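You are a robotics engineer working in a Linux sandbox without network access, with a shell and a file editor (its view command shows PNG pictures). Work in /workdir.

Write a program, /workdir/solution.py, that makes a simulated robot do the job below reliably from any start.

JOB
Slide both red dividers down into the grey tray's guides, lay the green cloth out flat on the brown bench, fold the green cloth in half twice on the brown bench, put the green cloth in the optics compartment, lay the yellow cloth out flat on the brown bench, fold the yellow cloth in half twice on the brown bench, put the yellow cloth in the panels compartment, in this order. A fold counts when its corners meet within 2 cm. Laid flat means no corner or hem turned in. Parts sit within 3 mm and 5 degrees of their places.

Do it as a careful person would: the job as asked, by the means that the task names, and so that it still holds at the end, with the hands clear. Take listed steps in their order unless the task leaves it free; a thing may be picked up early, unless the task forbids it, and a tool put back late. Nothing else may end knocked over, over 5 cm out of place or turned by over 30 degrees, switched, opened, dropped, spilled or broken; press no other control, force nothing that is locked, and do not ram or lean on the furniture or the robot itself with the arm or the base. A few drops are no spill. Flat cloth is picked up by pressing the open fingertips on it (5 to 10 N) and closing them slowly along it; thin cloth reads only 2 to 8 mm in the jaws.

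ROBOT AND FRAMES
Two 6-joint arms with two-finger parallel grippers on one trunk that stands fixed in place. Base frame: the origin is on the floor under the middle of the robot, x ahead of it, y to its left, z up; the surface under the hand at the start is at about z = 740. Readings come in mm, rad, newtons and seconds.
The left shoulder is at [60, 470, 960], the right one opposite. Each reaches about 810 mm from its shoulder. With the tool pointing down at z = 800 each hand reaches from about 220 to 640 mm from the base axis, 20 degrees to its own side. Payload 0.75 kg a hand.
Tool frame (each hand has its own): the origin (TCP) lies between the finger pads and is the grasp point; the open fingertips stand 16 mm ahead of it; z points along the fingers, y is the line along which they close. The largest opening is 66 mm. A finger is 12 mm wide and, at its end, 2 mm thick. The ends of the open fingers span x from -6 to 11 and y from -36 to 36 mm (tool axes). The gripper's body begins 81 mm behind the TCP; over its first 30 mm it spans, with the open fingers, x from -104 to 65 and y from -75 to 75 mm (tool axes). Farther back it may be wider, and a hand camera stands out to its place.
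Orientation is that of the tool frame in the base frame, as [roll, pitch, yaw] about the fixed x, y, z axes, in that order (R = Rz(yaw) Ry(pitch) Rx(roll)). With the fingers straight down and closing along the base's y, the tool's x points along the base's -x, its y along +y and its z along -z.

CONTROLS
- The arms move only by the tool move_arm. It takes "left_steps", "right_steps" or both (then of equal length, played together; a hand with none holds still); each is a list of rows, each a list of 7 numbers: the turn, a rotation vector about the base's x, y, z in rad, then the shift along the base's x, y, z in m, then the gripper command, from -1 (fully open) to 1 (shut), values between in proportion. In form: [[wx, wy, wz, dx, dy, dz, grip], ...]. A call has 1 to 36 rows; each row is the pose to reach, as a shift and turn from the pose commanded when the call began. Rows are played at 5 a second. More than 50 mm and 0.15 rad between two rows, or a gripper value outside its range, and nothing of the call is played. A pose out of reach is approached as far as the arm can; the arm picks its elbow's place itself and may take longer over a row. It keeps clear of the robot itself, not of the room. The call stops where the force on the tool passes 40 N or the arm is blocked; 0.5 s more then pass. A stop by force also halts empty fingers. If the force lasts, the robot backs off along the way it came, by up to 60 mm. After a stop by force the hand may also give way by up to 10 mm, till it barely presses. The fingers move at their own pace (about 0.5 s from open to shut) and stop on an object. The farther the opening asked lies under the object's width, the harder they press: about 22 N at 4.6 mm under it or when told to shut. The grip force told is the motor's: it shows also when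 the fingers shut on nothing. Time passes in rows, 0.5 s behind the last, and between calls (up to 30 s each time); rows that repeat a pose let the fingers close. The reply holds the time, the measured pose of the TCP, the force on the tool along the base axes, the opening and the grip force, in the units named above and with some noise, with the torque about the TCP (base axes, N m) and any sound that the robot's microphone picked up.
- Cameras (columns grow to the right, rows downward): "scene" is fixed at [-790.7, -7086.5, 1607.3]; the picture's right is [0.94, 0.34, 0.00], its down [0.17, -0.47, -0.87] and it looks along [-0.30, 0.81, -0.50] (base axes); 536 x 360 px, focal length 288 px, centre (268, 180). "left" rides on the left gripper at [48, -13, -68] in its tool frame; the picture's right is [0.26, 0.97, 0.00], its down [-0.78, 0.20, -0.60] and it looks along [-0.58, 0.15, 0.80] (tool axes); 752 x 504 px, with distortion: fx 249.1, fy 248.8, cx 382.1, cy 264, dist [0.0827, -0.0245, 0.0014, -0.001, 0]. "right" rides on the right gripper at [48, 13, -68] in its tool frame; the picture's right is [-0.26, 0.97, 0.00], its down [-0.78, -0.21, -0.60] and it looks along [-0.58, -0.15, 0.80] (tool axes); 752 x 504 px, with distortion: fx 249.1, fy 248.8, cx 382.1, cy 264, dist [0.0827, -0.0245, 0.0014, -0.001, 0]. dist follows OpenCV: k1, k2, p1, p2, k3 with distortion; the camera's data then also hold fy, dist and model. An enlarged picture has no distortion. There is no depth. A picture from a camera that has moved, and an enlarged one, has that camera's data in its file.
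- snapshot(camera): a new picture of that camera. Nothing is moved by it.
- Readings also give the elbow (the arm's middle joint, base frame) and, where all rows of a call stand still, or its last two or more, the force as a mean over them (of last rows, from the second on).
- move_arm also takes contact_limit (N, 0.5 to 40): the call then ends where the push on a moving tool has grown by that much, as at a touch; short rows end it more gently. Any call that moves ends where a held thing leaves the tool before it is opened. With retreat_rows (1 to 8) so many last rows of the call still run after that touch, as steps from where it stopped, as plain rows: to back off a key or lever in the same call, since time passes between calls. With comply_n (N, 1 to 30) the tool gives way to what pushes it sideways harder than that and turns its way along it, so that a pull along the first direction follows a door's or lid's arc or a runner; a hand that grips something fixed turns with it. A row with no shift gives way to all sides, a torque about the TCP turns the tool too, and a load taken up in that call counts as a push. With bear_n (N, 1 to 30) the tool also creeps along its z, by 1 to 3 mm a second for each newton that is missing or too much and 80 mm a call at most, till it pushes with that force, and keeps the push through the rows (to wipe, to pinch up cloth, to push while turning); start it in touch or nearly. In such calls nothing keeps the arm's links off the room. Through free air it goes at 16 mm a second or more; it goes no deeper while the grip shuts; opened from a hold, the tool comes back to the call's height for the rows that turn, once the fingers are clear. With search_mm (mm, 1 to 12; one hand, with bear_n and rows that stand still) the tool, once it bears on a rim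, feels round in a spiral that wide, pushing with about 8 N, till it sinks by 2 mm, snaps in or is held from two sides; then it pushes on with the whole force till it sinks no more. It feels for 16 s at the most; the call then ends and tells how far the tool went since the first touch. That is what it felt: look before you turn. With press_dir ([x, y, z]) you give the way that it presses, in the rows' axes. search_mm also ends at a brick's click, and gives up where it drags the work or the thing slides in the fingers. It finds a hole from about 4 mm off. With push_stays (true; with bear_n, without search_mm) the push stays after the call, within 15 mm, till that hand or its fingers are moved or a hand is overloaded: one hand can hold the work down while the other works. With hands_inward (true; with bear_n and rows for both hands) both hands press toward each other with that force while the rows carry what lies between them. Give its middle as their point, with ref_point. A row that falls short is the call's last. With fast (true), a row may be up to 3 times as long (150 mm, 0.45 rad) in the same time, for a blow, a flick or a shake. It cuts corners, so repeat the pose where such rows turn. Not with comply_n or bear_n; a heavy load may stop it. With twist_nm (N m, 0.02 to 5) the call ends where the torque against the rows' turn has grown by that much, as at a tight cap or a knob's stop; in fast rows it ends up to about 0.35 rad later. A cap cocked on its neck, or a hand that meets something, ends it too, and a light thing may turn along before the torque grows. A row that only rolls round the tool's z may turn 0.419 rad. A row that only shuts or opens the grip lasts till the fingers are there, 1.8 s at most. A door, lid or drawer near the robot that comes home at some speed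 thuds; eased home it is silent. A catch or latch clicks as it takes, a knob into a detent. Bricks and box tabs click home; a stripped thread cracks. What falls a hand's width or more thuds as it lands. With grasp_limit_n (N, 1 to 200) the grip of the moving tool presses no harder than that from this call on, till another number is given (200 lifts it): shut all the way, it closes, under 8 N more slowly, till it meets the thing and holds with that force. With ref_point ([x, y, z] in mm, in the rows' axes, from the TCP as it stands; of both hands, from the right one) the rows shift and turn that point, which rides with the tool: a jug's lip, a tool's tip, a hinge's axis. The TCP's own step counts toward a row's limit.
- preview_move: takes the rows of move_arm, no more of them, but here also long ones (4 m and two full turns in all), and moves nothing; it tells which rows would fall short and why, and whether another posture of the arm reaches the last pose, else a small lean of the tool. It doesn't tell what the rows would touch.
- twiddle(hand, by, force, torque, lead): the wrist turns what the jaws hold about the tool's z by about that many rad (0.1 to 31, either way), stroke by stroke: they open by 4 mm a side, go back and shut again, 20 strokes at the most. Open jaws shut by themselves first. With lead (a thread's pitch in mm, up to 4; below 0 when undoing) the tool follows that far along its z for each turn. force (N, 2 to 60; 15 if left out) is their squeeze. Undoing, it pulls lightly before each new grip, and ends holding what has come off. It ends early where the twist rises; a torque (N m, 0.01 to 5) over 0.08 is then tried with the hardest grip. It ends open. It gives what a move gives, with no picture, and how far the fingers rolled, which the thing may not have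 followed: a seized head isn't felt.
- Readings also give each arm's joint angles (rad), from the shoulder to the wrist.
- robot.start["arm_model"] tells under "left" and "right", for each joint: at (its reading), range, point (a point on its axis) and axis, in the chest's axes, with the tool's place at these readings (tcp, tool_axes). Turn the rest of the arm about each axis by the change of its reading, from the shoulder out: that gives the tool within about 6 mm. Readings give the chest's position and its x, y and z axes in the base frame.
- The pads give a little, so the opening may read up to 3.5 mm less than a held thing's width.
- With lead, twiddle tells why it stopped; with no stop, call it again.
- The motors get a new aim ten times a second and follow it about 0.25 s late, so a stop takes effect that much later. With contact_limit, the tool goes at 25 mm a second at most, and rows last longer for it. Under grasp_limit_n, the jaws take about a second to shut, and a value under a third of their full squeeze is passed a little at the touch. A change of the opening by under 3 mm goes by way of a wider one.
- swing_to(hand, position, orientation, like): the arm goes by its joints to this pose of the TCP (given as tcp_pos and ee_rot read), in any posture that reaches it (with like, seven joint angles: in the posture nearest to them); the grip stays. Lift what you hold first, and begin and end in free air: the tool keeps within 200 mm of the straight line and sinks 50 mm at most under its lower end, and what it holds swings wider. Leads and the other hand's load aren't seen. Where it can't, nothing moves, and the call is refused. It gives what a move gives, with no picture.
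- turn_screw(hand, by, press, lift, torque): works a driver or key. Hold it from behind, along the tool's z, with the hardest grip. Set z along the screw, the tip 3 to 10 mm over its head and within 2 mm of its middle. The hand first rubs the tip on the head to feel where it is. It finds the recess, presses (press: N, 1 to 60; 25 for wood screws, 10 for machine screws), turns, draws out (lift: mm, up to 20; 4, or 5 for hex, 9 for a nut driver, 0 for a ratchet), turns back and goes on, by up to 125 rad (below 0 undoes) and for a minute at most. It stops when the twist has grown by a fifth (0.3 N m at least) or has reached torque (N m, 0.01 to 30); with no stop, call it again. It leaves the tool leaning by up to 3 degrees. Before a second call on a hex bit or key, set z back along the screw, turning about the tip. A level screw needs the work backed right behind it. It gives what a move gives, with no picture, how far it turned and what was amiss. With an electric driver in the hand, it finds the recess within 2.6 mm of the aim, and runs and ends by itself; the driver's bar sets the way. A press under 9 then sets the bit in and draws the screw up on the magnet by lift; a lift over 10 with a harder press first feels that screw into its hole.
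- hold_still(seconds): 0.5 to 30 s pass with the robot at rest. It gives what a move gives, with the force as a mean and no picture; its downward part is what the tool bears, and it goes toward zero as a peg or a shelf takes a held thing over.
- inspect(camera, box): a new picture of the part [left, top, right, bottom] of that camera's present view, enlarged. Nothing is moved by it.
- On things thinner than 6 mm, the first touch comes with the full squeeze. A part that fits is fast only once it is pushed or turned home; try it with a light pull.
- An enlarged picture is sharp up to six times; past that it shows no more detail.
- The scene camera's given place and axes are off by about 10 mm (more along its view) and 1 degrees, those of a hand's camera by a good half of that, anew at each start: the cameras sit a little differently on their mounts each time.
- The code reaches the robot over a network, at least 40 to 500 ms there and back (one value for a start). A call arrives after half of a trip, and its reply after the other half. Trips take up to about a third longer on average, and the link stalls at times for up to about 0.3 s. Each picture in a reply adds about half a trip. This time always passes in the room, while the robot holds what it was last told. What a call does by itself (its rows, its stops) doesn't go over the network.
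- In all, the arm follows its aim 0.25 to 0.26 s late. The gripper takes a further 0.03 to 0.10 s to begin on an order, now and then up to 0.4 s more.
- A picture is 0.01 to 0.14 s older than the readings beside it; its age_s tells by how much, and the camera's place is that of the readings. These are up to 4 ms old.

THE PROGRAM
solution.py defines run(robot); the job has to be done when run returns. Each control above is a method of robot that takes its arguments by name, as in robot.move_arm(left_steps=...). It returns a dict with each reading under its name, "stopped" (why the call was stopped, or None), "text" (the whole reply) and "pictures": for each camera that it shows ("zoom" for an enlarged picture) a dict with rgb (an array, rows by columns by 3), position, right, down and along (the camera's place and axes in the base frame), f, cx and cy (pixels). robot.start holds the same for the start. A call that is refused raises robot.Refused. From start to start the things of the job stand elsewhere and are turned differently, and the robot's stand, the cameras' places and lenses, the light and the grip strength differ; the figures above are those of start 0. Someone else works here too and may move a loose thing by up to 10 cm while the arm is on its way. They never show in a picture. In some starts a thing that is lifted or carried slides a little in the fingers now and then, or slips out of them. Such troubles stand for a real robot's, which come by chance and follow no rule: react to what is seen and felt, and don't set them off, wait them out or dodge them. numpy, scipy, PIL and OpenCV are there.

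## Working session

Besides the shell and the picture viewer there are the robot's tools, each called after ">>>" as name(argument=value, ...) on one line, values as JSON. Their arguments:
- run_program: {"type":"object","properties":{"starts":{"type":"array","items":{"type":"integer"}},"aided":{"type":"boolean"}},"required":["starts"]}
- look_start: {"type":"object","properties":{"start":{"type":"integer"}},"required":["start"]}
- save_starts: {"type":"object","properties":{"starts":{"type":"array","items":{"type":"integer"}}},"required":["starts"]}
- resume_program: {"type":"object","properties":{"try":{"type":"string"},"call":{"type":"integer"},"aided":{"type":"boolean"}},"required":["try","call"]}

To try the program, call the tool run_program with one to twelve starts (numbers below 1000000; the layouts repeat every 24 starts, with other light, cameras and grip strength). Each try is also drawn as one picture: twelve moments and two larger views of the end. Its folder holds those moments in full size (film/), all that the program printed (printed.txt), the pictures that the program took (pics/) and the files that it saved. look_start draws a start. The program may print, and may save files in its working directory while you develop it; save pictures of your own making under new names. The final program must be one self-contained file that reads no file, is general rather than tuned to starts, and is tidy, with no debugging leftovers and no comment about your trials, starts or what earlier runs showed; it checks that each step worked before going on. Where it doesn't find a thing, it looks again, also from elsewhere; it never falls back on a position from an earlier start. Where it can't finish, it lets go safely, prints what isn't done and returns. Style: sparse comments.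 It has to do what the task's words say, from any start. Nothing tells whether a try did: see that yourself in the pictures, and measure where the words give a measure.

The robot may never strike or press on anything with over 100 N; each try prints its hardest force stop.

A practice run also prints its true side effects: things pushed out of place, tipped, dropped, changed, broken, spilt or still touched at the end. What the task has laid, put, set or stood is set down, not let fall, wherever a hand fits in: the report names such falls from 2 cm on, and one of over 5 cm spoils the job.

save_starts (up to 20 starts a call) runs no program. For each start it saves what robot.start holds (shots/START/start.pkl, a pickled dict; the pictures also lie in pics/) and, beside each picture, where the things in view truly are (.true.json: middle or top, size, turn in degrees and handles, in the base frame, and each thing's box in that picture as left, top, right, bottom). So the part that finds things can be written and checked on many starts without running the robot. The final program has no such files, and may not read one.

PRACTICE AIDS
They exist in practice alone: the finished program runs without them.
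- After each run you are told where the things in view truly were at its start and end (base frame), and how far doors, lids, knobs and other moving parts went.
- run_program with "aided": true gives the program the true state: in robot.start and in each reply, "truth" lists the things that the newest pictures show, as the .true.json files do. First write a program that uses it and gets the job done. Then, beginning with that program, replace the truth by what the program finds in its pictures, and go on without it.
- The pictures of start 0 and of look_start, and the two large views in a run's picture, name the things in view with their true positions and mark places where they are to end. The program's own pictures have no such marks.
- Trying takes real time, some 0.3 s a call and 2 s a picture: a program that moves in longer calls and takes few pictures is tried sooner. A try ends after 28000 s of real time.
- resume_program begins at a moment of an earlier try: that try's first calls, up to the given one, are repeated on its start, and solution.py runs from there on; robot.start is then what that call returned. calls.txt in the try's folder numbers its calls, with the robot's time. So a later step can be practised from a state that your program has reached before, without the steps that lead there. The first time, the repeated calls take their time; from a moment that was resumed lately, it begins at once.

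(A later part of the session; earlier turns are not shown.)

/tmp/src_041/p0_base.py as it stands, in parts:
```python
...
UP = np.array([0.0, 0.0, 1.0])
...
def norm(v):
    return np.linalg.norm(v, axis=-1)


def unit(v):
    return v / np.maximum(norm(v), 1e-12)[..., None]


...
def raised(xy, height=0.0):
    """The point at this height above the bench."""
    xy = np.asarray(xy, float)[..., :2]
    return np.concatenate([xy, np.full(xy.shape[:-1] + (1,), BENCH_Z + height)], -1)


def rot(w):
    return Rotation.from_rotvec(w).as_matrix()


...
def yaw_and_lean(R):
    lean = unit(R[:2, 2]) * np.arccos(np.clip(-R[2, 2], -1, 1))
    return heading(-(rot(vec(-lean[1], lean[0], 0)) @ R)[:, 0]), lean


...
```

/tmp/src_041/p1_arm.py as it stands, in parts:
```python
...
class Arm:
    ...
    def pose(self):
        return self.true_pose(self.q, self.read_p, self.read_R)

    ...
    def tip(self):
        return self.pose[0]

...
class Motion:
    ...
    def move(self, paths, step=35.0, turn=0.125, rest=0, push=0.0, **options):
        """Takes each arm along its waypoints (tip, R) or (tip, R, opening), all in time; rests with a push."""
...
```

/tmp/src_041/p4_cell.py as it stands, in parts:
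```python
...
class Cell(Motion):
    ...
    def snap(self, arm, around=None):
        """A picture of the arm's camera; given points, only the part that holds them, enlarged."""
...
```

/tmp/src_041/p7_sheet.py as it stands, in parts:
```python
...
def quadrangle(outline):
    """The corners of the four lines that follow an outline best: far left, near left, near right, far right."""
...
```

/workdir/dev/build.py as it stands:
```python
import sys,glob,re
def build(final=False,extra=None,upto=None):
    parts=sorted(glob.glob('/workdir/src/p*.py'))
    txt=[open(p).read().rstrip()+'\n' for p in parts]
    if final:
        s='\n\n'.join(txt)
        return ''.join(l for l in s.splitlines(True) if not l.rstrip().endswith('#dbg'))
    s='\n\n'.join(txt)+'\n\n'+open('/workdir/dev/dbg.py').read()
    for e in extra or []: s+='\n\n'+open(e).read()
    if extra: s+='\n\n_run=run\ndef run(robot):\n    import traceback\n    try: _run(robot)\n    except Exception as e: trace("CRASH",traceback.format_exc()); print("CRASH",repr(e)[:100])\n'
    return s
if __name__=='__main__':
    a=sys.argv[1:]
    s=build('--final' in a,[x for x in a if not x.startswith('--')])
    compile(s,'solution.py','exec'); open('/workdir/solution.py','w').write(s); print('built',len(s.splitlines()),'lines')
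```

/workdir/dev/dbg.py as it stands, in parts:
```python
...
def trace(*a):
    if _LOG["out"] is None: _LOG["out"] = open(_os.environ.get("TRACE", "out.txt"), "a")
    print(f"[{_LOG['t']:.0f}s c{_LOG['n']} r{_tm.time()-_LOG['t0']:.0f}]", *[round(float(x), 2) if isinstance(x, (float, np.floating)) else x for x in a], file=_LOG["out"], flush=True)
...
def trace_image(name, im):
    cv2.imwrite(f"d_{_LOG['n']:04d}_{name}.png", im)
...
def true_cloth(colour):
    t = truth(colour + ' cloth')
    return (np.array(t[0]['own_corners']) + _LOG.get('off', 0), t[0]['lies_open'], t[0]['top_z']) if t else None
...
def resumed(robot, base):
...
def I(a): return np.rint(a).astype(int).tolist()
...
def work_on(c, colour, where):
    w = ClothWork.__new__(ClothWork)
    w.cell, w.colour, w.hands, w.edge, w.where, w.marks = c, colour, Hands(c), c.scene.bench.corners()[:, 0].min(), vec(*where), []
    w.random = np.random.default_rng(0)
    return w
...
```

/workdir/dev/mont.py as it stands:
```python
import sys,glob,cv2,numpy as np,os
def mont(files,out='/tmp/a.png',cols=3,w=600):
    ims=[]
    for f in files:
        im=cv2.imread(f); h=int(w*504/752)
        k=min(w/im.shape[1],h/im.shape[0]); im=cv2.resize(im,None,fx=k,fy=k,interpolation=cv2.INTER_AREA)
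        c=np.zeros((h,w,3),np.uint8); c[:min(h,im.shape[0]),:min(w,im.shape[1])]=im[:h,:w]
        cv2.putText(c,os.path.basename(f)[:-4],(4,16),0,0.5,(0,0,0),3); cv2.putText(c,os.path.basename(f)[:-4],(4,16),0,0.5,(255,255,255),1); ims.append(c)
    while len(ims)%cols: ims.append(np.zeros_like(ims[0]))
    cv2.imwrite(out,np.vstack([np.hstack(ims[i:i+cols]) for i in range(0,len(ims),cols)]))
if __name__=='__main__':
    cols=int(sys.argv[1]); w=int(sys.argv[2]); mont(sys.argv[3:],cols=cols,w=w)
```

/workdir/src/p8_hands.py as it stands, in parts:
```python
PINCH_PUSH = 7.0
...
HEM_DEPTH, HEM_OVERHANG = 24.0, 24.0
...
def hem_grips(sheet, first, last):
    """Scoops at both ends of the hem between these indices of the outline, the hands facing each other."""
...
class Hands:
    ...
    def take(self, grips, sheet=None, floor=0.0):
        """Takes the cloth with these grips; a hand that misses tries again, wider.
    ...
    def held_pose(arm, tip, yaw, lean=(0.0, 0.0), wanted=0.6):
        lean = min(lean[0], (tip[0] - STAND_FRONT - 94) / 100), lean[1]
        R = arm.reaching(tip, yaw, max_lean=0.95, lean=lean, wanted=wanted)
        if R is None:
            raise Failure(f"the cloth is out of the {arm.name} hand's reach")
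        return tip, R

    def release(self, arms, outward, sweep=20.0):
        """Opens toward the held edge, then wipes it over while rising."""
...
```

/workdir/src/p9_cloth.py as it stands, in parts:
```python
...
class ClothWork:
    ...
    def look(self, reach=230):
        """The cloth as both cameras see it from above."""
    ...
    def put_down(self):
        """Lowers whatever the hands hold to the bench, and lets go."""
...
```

View /tmp/a.png

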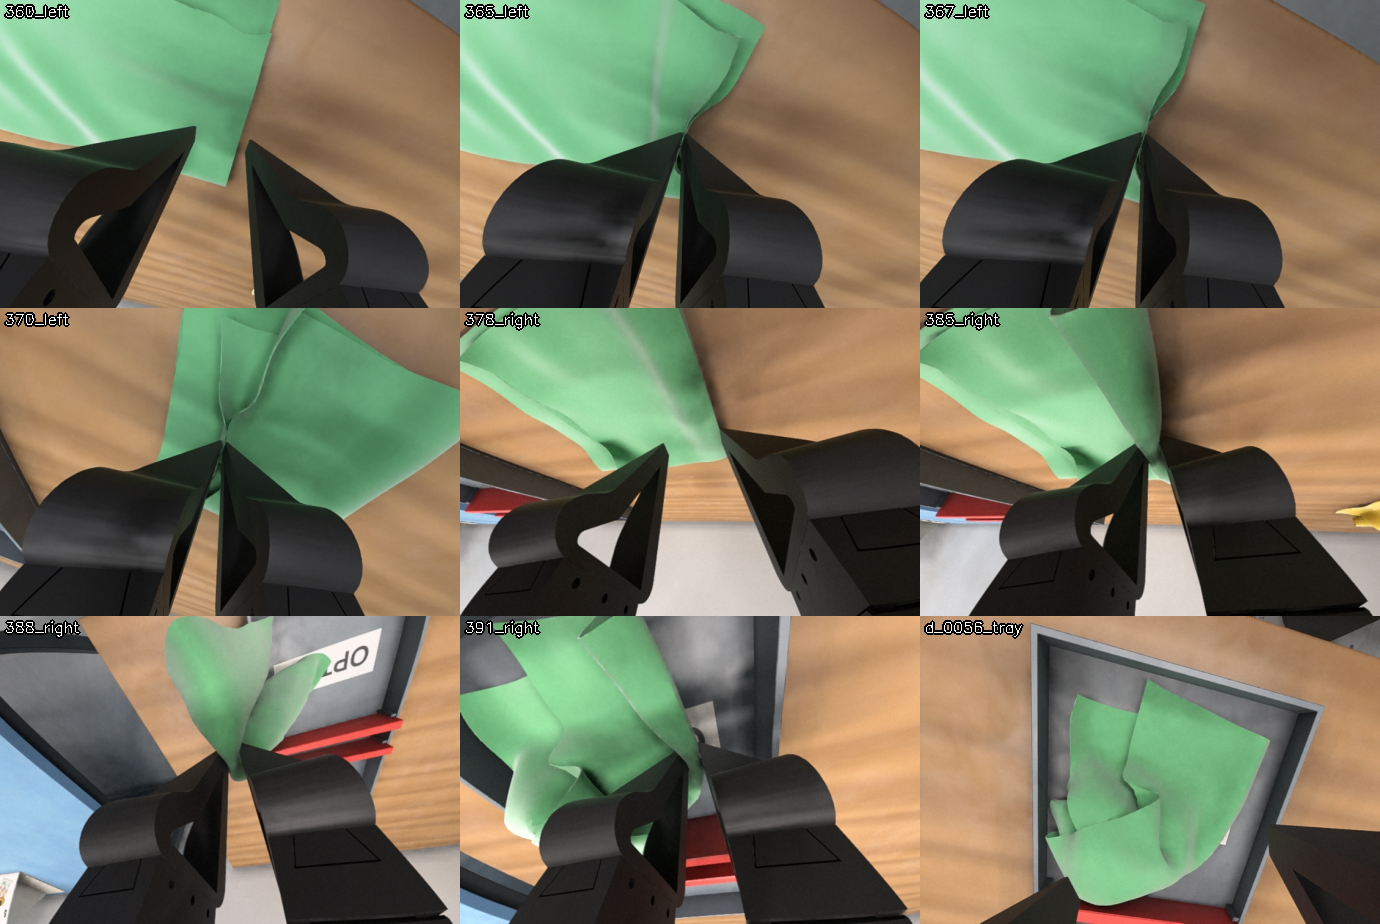

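```bash
cd /workdir/runs/048_start4; ls pics | grep zoom | tr '\n' ' '; python ../../dev/mont.py 2 700 $(ls pics/*zoom.png | tail -n 5 | head -4)
```

```text
336_zoom.json 336_zoom.png 338_zoom.json 338_zoom.png 339_zoom.json 339_zoom.png 357_zoom.json 357_zoom.png 358_zoom.json 358_zoom.png 375_zoom.json 375_zoom.png 376_zoom.json 376_zoom.png 395_zoom.json 395_zoom.png 
```

View /tmp/a.png

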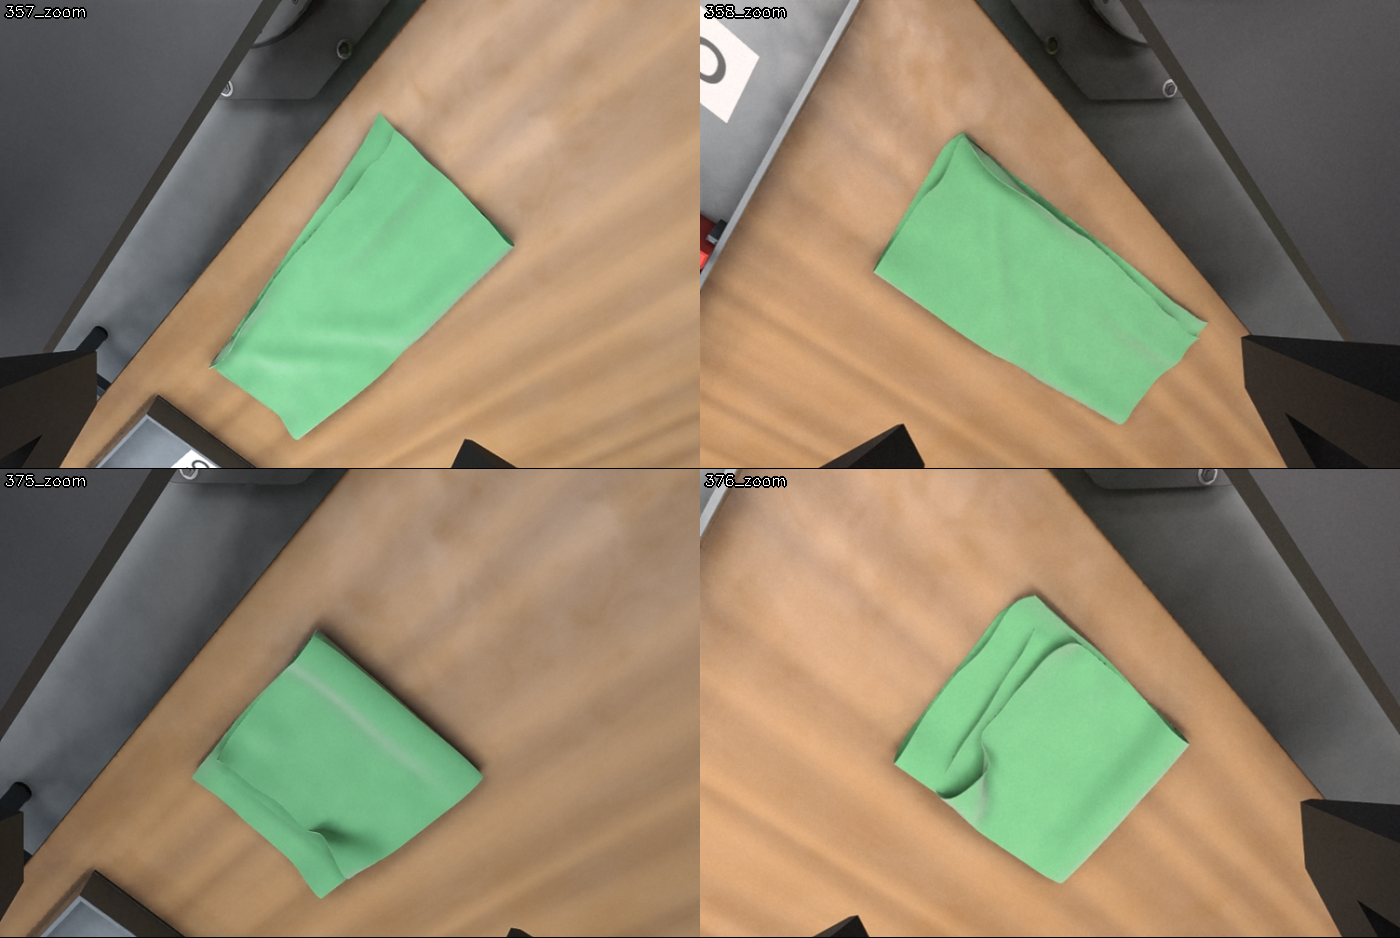

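```bash
cd /workdir; grep closed runs/048_start4/out.txt | cut -c1-150; cat > dev/x22.py <<'E'
def run(robot):
    c=resumed(robot,'040_start4'); w=work_on(c,'green',(400,0)); h=w.hands; L,R=c.arms
    sheet=w.look(); fl,nl,nr,fr=quadrangle(sheet.outline)
    ends=[norm(sheet.outline-p).argmin() for p in (fr,fl)]
    send=c.send
    def log(tag):
        ims=[c.snap(a,a.tip+np.array([[s,0,0] for s in (-35,35)]+[[0,s,0] for s in (-22,22)])).rgb[...,::-1] for a in c.arms]
        trace_image(tag,np.hstack([cv2.resize(i,(390,262)) for i in ims]))
        c.snap(L); t=true_cloth('green')[0]-[0,0,740]
        trace('RES',tag,[(a.tip-[0,0,740]).round(1).tolist() for a in c.arms],[a.width for a in c.arms],I([a.force for a in c.arms]),I(t))
    def split(tracks,**o):
        n=len(tracks[L]) if L in tracks else 0
        if n>10 and tracks[L][0][3]>0:
            log('pressed')
            for i in range(0,n,3): send({a:t[i:i+3] for a,t in tracks.items()},**o); log(f'close{i}')
            return True
        return send(tracks,**o)
    c.send=split
    h.take(dict(zip((R,L),hem_grips(sheet,*ends))),sheet); log('took')
E
python dev/build.py dev/x22.py
```

```text
[525s c11 r14] closed [([2.3, -0.8, 3.2], 1.9), ([6.3, 1.7, 3.0], 0.8)]
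[551s c26 r47] closed [([1.0, 4.3, 1.7], 5.2)]
[583s c45 r98] closed [([-4.4, 1.8, 5.3], 9.8)]
built 2120 lines
```

>>> resume_program(try="040_start4", call=288, aided=true)

```text
start 4: the program ran to its end; ended at 573 s after 98 calls; force stops 0; side effects: optics cloth is still touched; picture: runs/049_start4/film.png
truly, at the start (base frame, mm): divider middle [348.0, -4.0, 762.0], turned 78.0 degrees; divider middle [535.0, -49.0, 762.0], turned 160.0 degrees; green cloth middle [342.0, 351.0, 758.0], its own corners [[341.0, 342.0, 740.0], [301.0, 293.0, 761.0], [333.0, 328.0, 807.0], [436.0, 407.0, 741.0]], 26% lying open; brown bench top [585.0, 0.0, 740.0], turned -90.0 degrees; optics compartment top [365.0, -310.0, 744.0], turned -90.0 degrees; yellow cloth middle [586.0, 267.0, 756.0], its own corners [[526.0, 355.0, 746.0], [574.0, 286.0, 740.0], [597.0, 140.0, 741.0], [635.0, 279.0, 750.0]], 22% lying open; panels compartment top [589.0, -310.0, 744.0], turned -90.0 degrees; cloth tray middle [477.0, -310.0, 757.0], turned -90.0 degrees
truly, at the end (base frame, mm): divider middle [498.0, -310.0, 766.0], turned 90.0 degrees; green cloth middle [392.0, -1.0, 743.0], its own corners [[255.0, 121.0, 741.0], [496.0, 128.0, 741.0], [492.0, -118.0, 753.0], [277.0, -129.0, 746.0]], 90% lying open; brown bench top [585.0, 0.0, 740.0], turned -90.0 degrees; yellow cloth middle [591.0, 338.0, 754.0], its own corners [[582.0, 351.0, 740.0], [589.0, 335.0, 741.0], [650.0, 283.0, 741.0], [620.0, 352.0, 748.0]], 20% lying open; cloth tray middle [477.0, -310.0, 757.0], turned -90.0 degrees
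CRASH Failure("the left hand doesn't hold the cloth")
```

```bash
cd /workdir; cut -c1-220 runs/049_start4/out.txt | head -20; cd runs/049_start4; python - <<'E'
import cv2,glob,numpy as np
f=[x for x in sorted(glob.glob('d_*png'))][:8]
ims=[cv2.imread(x) for x in f]; print(f)
while len(ims)%2: ims.append(ims[0]*0)
cv2.imwrite('/tmp/a.png',np.vstack([np.hstack(ims[i:i+2]) for i in range(0,len(ims),2)]))
E
```

```text
[513s c3 r2] look green area 0.990 sure 1.00 sides [259. 257. 255. 267.] gaps [3.2 1.4 4.6 2.9] [[517, 141], [259, 122], [283, -134], [538, -125]]
[513s c3 r2]    truth [[256, 122, 1], [518, 138, 1], [537, -126, 1], [276, -126, 6]] 0.97 10.0
[517s c5 r5] shift [ 0.33 -0.12] 0.66
[517s c6 r6] shift [0.75 1.61] 0.43
[522s c13 r11] RES pressed [[513.1, 127.3, 1.6], [527.2, -111.2, 2.9]] [31.6, 31.3] [[-1, 2, 11], [0, 0, 11]] [[256, 122, 1], [518, 138, 1], [538, -126, 1], [276, -126, 6]]
[524s c17 r17] RES close0 [[513.4, 127.4, 2.0], [525.4, -112.6, 2.9]] [23.2, 23.6] [[2, 0, 4], [1, 1, 5]] [[257, 122, 2], [522, 138, 1], [537, -126, 1], [276, -127, 6]]
[526s c21 r23] RES close3 [[506.5, 129.0, 2.2], [519.5, -115.0, 3.8]] [13.0, 17.2] [[2, -1, 11], [-3, -4, 9]] [[257, 123, 2], [511, 137, 1], [526, -128, 1], [276, -127, 6]]
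[529s c25 r28] RES close6 [[498.4, 129.7, 1.7], [517.2, -114.9, 2.8]] [5.2, 6.3] [[4, 0, 8], [6, 2, 6]] [[257, 123, 1], [498, 134, 0], [511, -129, 0], [276, -127, 6]]
[531s c29 r33] RES close9 [[497.9, 129.3, 1.9], [512.9, -114.0, 2.9]] [0.0, 0.0] [[4, 0, 8], [5, 1, 6]] [[257, 123, 1], [497, 133, 0], [508, -127, 0], [276, -127, 6]]
[532s c33 r37] RES close12 [[497.4, 128.8, 1.7], [511.0, -113.3, 3.0]] [0.0, 0.0] [[-2, 4, 10], [4, 1, 8]] [[257, 123, 1], [496, 133, 0], [506, -127, 0], [276, -127, 6]]
[532s c33 r37] closed [([-0.4, -0.7, 3.0], 0.0), ([2.5, 3.1, 1.7], 0.0)]
[534s c34 r39] took [('r', 0.0, 92, 0.31), ('l', 0.0, -85, 0.16)]
[535s c36 r42] shift [-3.6   3.71] 1.69
[535s c37 r42] shift [-4.47 -0.08] 1.11
[541s c44 r50] RES pressed [[504.4, 125.9, 1.8], [520.5, -106.8, 2.8]] [37.0, 36.4] [[-2, 1, 10], [-1, -1, 12]] [[257, 123, 1], [514, 140, 1], [528, -124, 1], [276, -127, 6]]
[543s c48 r55] RES close0 [[504.0, 126.5, 1.6], [517.7, -107.9, 3.1]] [28.6, 27.1] [[6, -2, 5], [5, 3, 4]] [[257, 123, 1], [516, 139, 1], [531, -124, 2], [276, -127, 6]]
[545s c52 r60] RES close3 [[496.0, 127.7, 2.1], [514.7, -108.7, 3.1]] [19.8, 19.3] [[2, 0, 8], [1, 0, 5]] [[257, 123, 1], [502, 140, 1], [519, -122, 1], [276, -127, 6]]
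[547s c56 r65] RES close6 [[493.3, 128.1, 2.3], [510.5, -109.7, 3.3]] [14.2, 12.8] [[2, 0, 7], [-6, -4, 15]] [[257, 123, 1], [496, 136, 1], [507, -121, 0], [278, -128, 5]]
[549s c60 r70] RES close9 [[486.4, 126.7, 2.1], [504.0, -109.9, 2.9]] [2.1, 2.5] [[6, -1, 7], [5, 2, 7]] [[257, 123, 1], [487, 134, 0], [505, -121, 0], [278, -128, 6]]
[551s c64 r74] RES close12 [[485.9, 126.2, 2.1], [502.1, -109.7, 3.1]] [0.0, 1.9] [[2, 1, 8], [3, 0, 8]] [[257, 123, 1], [486, 133, 0], [503, -120, 1], [278, -128, 6]]
['d_0012_pressed.png', 'd_0016_close0.png', 'd_0020_close3.png', 'd_0024_close6.png', 'd_0028_close9.png', 'd_0032_close12.png', 'd_0043_pressed.png', 'd_0047_close0.png']
```

View /tmp/a.png

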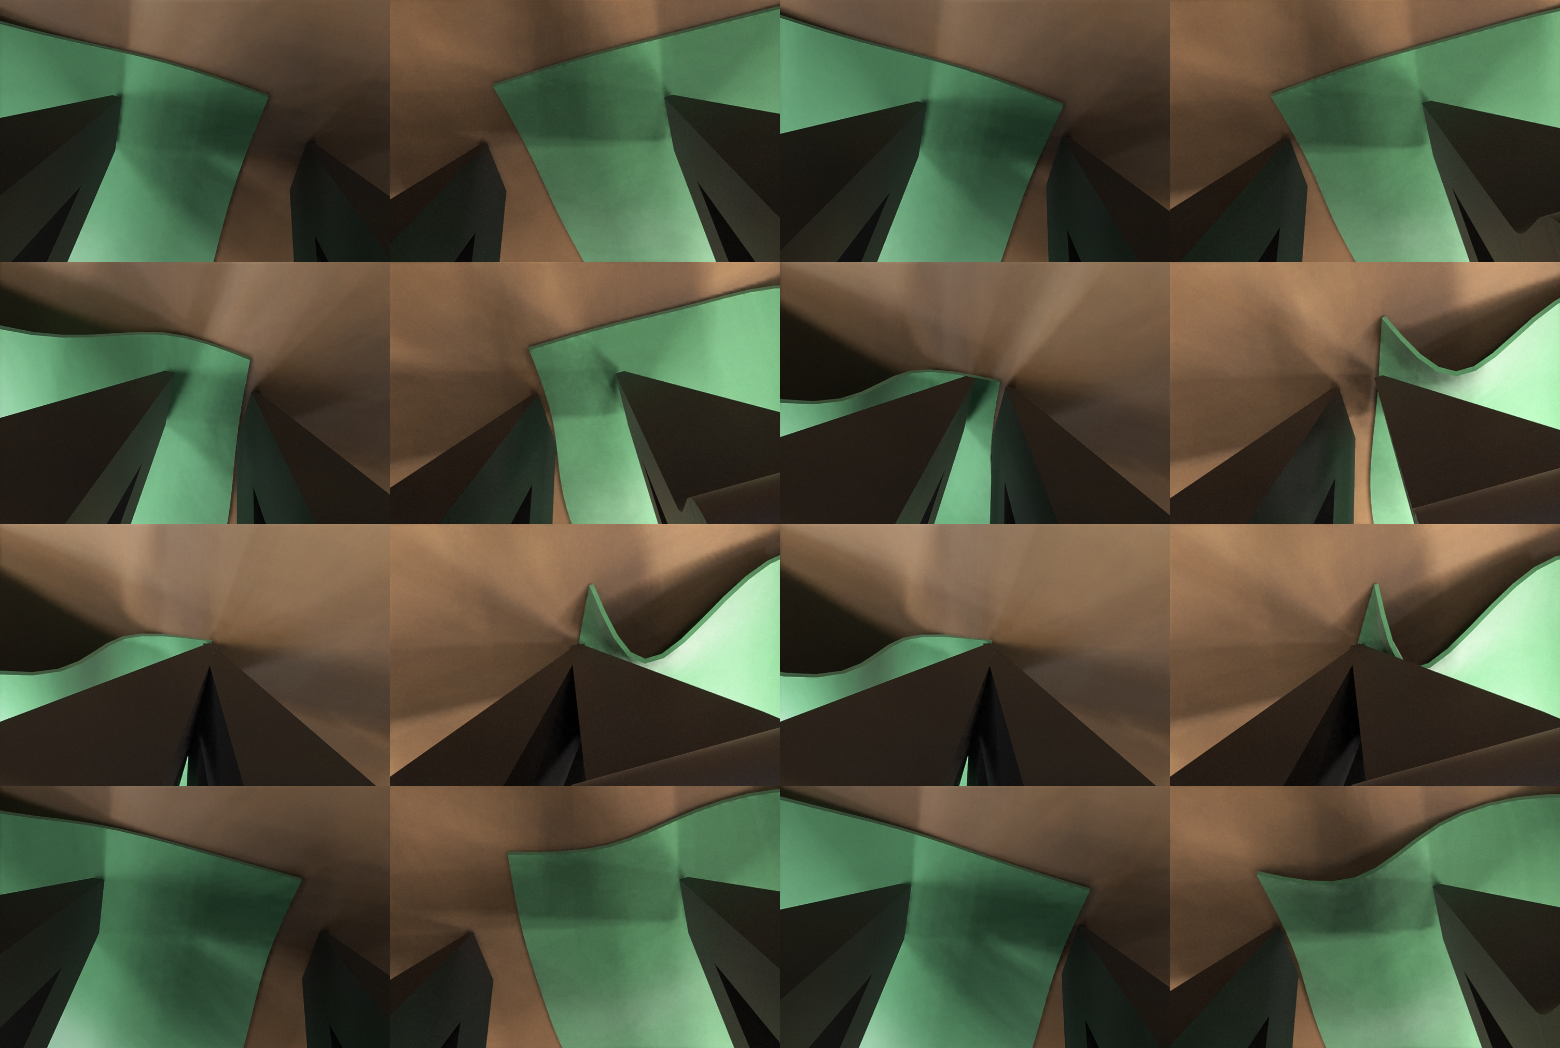

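```bash
cd /workdir; cat > dev/x23.py <<'E'
def now(c):
    c.snap(c.left); t=true_cloth('green'); return t[0]-[0,0,740]
SET={}
def tilt_turn(outward, step, opening):
    return rot((SET['tilt'] if 'tilt' in SET else min(SET['step']/max(opening,1),.3))*np.cross(UP,outward))
def run(robot):
    global HEM_DEPTH, PINCH_PUSH
    c=resumed(robot,'040_start4'); w=work_on(c,'green',(400,0)); h=w.hands; L,R=c.arms
    V=[dict(d=24,tilt=.06),dict(d=36,step=1.),dict(d=24,step=.6),dict(d=30,step=1.),dict(d=44,step=1.2)]
    pinch=h.pinch; tries=[]
    def counted(poses,*a):
        pinch(poses,*a); tries.append(''.join(x.name[0] for x in poses))
    h.pinch=counted
    for k in range(20):
        SET.clear(); SET.update(V[k%5]); HEM_DEPTH=SET['d']; tries.clear()
        sheet=w.look(); fl,nl,nr,fr=quadrangle(sheet.outline); far=sheet.centre[0]<398
        ends=[norm(sheet.outline-p).argmin() for p in ((fr,fl) if far else (nl,nr))]
        out=unit(fl+fr-nl-nr)*(1 if far else -1)
        try: h.take(dict(zip((R,L) if far else (L,R),hem_grips(sheet,*ends))),sheet)
        except Failure as f: trace('RES',SET,'failed',tries,f); w.put_down(); continue
        edge=dict(zip((L,R),(fl,fr) if far else (nl,nr))); wd=[a.width for a in c.arms]
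        c.move({a:[h.held_pose(a,raised(a.tip[:2]+out*((edge[a]-a.tip[:2])@out+4),10),*yaw_and_lean(a.pose[1]),wanted=.3)] for a in c.arms},step=8,rest=1)
        t0=now(c); tips=np.array([a.tip-[0,0,740] for a in c.arms]); held=[norm(t0-p).argmin() for p in tips]
        opp=[min((i for i in range(4) if i not in held),key=lambda i:norm(t0[i]-p)) for p in tips]
        inj=262-(tips-t0[opp])[:,:2]@out
        h.release(c.arms,out); t=now(c)
        trace('RES',SET,'far' if far else 'near',tries,wd,'in jaws',I(inj),'over',I((t[held]-tips)[:,:2]@out),'z',I(t[held,2]),'len',I(norm((t[held]-t[opp])[:,:2])))
E
python dev/build.py dev/x23.py
```

```text
built 2128 lines
```

>>> resume_program(try="040_start4", call=288, aided=true)

```text
start 4: the program ran to its end; ended at 978 s after 331 calls; force stops 0; side effects: none; picture: runs/050_start4/film.png
truly, at the start (base frame, mm): divider middle [348.0, -4.0, 762.0], turned 78.0 degrees; divider middle [535.0, -49.0, 762.0], turned 160.0 degrees; green cloth middle [342.0, 351.0, 758.0], its own corners [[341.0, 342.0, 740.0], [301.0, 293.0, 761.0], [333.0, 328.0, 807.0], [436.0, 407.0, 741.0]], 26% lying open; brown bench top [585.0, 0.0, 740.0], turned -90.0 degrees; optics compartment top [365.0, -310.0, 744.0], turned -90.0 degrees; yellow cloth middle [586.0, 267.0, 756.0], its own corners [[526.0, 355.0, 746.0], [574.0, 286.0, 740.0], [597.0, 140.0, 741.0], [635.0, 279.0, 750.0]], 22% lying open; panels compartment top [589.0, -310.0, 744.0], turned -90.0 degrees; cloth tray middle [477.0, -310.0, 757.0], turned -90.0 degrees
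truly, at the end (base frame, mm): divider middle [498.0, -310.0, 766.0], turned 90.0 degrees; divider middle [456.0, -310.0, 766.0], turned 90.0 degrees; green cloth middle [422.0, -33.0, 743.0], its own corners [[316.0, 118.0, 752.0], [553.0, 53.0, 741.0], [524.0, -181.0, 743.0], [285.0, -126.0, 757.0]], 91% lying open; brown bench top [585.0, 0.0, 740.0], turned -90.0 degrees; optics compartment top [365.0, -310.0, 744.0], turned -90.0 degrees; yellow cloth middle [591.0, 338.0, 754.0], its own corners [[582.0, 351.0, 740.0], [589.0, 335.0, 741.0], [650.0, 283.0, 741.0], [620.0, 352.0, 748.0]], 20% lying open; panels compartment top [589.0, -310.0, 744.0], turned -90.0 degrees; cloth tray middle [477.0, -310.0, 757.0], turned -90.0 degrees
```

```bash
cd /workdir; grep "RES\|CRASH\|Error\|Failure" runs/050_start4/out.txt | cut -c1-200 | sort -k5,8 -s | head -30
```

```text
[577s c49 r74] RES {'d': 24, 'step': 0.6} near ['lr'] [1.8, 1.6] in jaws [14, 19] over [16, 9] z [1, 10] len [264, 253]
[693s c130 r223] RES {'d': 24, 'step': 0.6} near ['lr'] [1.6, 1.8] in jaws [15, 33] over [17, 17] z [4, 15] len [262, 249]
[810s c212 r370] RES {'d': 24, 'step': 0.6} near ['lr'] [1.6, 1.9] in jaws [41, 35] over [29, 17] z [1, 15] len [251, 246]
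[928s c296 r515] RES {'d': 24, 'step': 0.6} far ['rl'] [1.6, 1.9] in jaws [24, 43] over [14, 20] z [6, 2] len [251, 240]
[530s c15 r21] RES {'d': 24, 'tilt': 0.06} near ['lr'] [1.8, 1.6] in jaws [13, 13] over [21, 16] z [1, 6] len [265, 263]
[647s c98 r165] RES {'d': 24, 'tilt': 0.06} near ['lr'] [1.6, 1.6] in jaws [17, 35] over [16, 20] z [16, 16] len [262, 248]
[763s c179 r310] RES {'d': 24, 'tilt': 0.06} near ['lr'] [1.5, 1.8] in jaws [27, 38] over [18, 19] z [1, 16] len [253, 246]
[881s c262 r461] RES {'d': 24, 'tilt': 0.06} near ['lr'] [1.8, 1.9] in jaws [28, 39] over [17, 18] z [1, 16] len [252, 243]
[600s c66 r102] RES {'d': 30, 'step': 1.0} near ['lr'] [1.6, 1.8] in jaws [27, 46] over [25, 24] z [1, 15] len [260, 243]
[715s c145 r251] RES {'d': 30, 'step': 1.0} near ['lr'] [1.3, 1.9] in jaws [16, 47] over [17, 30] z [2, 15] len [263, 249]
[832s c228 r401] RES {'d': 30, 'step': 1.0} near ['lr'] [1.6, 1.6] in jaws [41, 36] over [22, 21] z [11, 16] len [244, 248]
[953s c314 r546] RES {'d': 30, 'step': 1.0} near ['lr'] [1.6, 1.9] in jaws [42, 30] over [30, 20] z [13, 17] len [251, 252]
[554s c32 r49] RES {'d': 36, 'step': 1.0} far ['rl'] [1.9, 1.8] in jaws [28, 32] over [26, 21] z [1, 6] len [260, 251]
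[672s c115 r197] RES {'d': 36, 'step': 1.0} far ['rl'] [1.8, 1.9] in jaws [31, 40] over [22, 19] z [1, 3] len [254, 241]
[788s c196 r341] RES {'d': 36, 'step': 1.0} far ['rl'] [6.0, 1.9] in jaws [37, 39] over [19, 14] z [2, 1] len [244, 238]
[904s c279 r488] RES {'d': 36, 'step': 1.0} near ['lr'] [2.1, 1.8] in jaws [36, 55] over [27, 36] z [7, 12] len [254, 244]
[626s c83 r139] RES {'d': 44, 'step': 1.2} far ['rl'] [1.8, 1.9] in jaws [32, 42] over [23, 18] z [1, 4] len [253, 238]
[740s c162 r283] RES {'d': 44, 'step': 1.2} far ['rl'] [1.6, 1.9] in jaws [44, 40] over [30, 17] z [5, 3] len [248, 240]
[857s c245 r434] RES {'d': 44, 'step': 1.2} far ['rl'] [1.8, 2.2] in jaws [52, 58] over [21, 26] z [1, 5] len [231, 231]
[978s c331 r579] RES {'d': 44, 'step': 1.2} far ['rl'] [1.9, 1.8] in jaws [49, 40] over [29, 23] z [1, 3] len [246, 245]
```

```bash
cd /workdir; ls src dev; wc -l src/*; cat dev/build.py
```

```text
dev:
__pycache__
build.py
cl.sh
dbg.py
ex0.py
grips.py
grips2.py
lib0.py
mont.py
old_p8.py
old_p9.py
poses.pkl
queue.txt
rec.py
res.sh
results.txt
sheets.py
show.sh
sol.py
sum.sh
t1.py
t10.py
t11.py
t12.py
t13.py
t14.py
t2.py
t3.py
t4.py
t5.py
t6.py
t7.py
t8.py
t9.py
vis0.py
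x1.py
x10.py
x11.py
x12.py
x13.py
x14.py
x15.py
x16.py
x17.py
x18.py
x19.py
x2.py
x20.py
x21.py
x22.py
x23.py
x3.py
x4.py
x5.py
x6.py
x7.py
x8.py
x9.py

src:
p0_base.py
p1_arm.py
p2_view.py
p3_survey.py
p4_cell.py
p5_dividers.py
p6_insert.py
p7_sheet.py
p8_hands.py
p9_cloth.py
  140 src/p0_base.py
  295 src/p1_arm.py
  237 src/p2_view.py
  137 src/p3_survey.py
  134 src/p4_cell.py
  125 src/p5_dividers.py
  283 src/p6_insert.py
  108 src/p7_sheet.py
  224 src/p8_hands.py
  275 src/p9_cloth.py
 1958 total
import sys,glob,re
def build(final=False,extra=None,upto=None):
    parts=sorted(glob.glob('/workdir/src/p*.py'))
    txt=[open(p).read().rstrip()+'\n' for p in parts]
    if final:
        s='\n\n'.join(txt)
        return ''.join(l for l in s.splitlines(True) if not l.rstrip().endswith('#dbg'))
    s='\n\n'.join(txt)+'\n\n'+open('/workdir/dev/dbg.py').read()
    for e in extra or []: s+='\n\n'+open(e).read()
    if extra: s+='\n\n_run=run\ndef run(robot):\n    import traceback\n    try: _run(robot)\n    except Exception as e: trace("CRASH",traceback.format_exc()); print("CRASH",repr(e)[:100])\n'
    return s
if __name__=='__main__':
    a=sys.argv[1:]
    s=build('--final' in a,[x for x in a if not x.startswith('--')])
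    compile(s,'solution.py','exec'); open('/workdir/solution.py','w').write(s); print('built',len(s.splitlines()),'lines')
```

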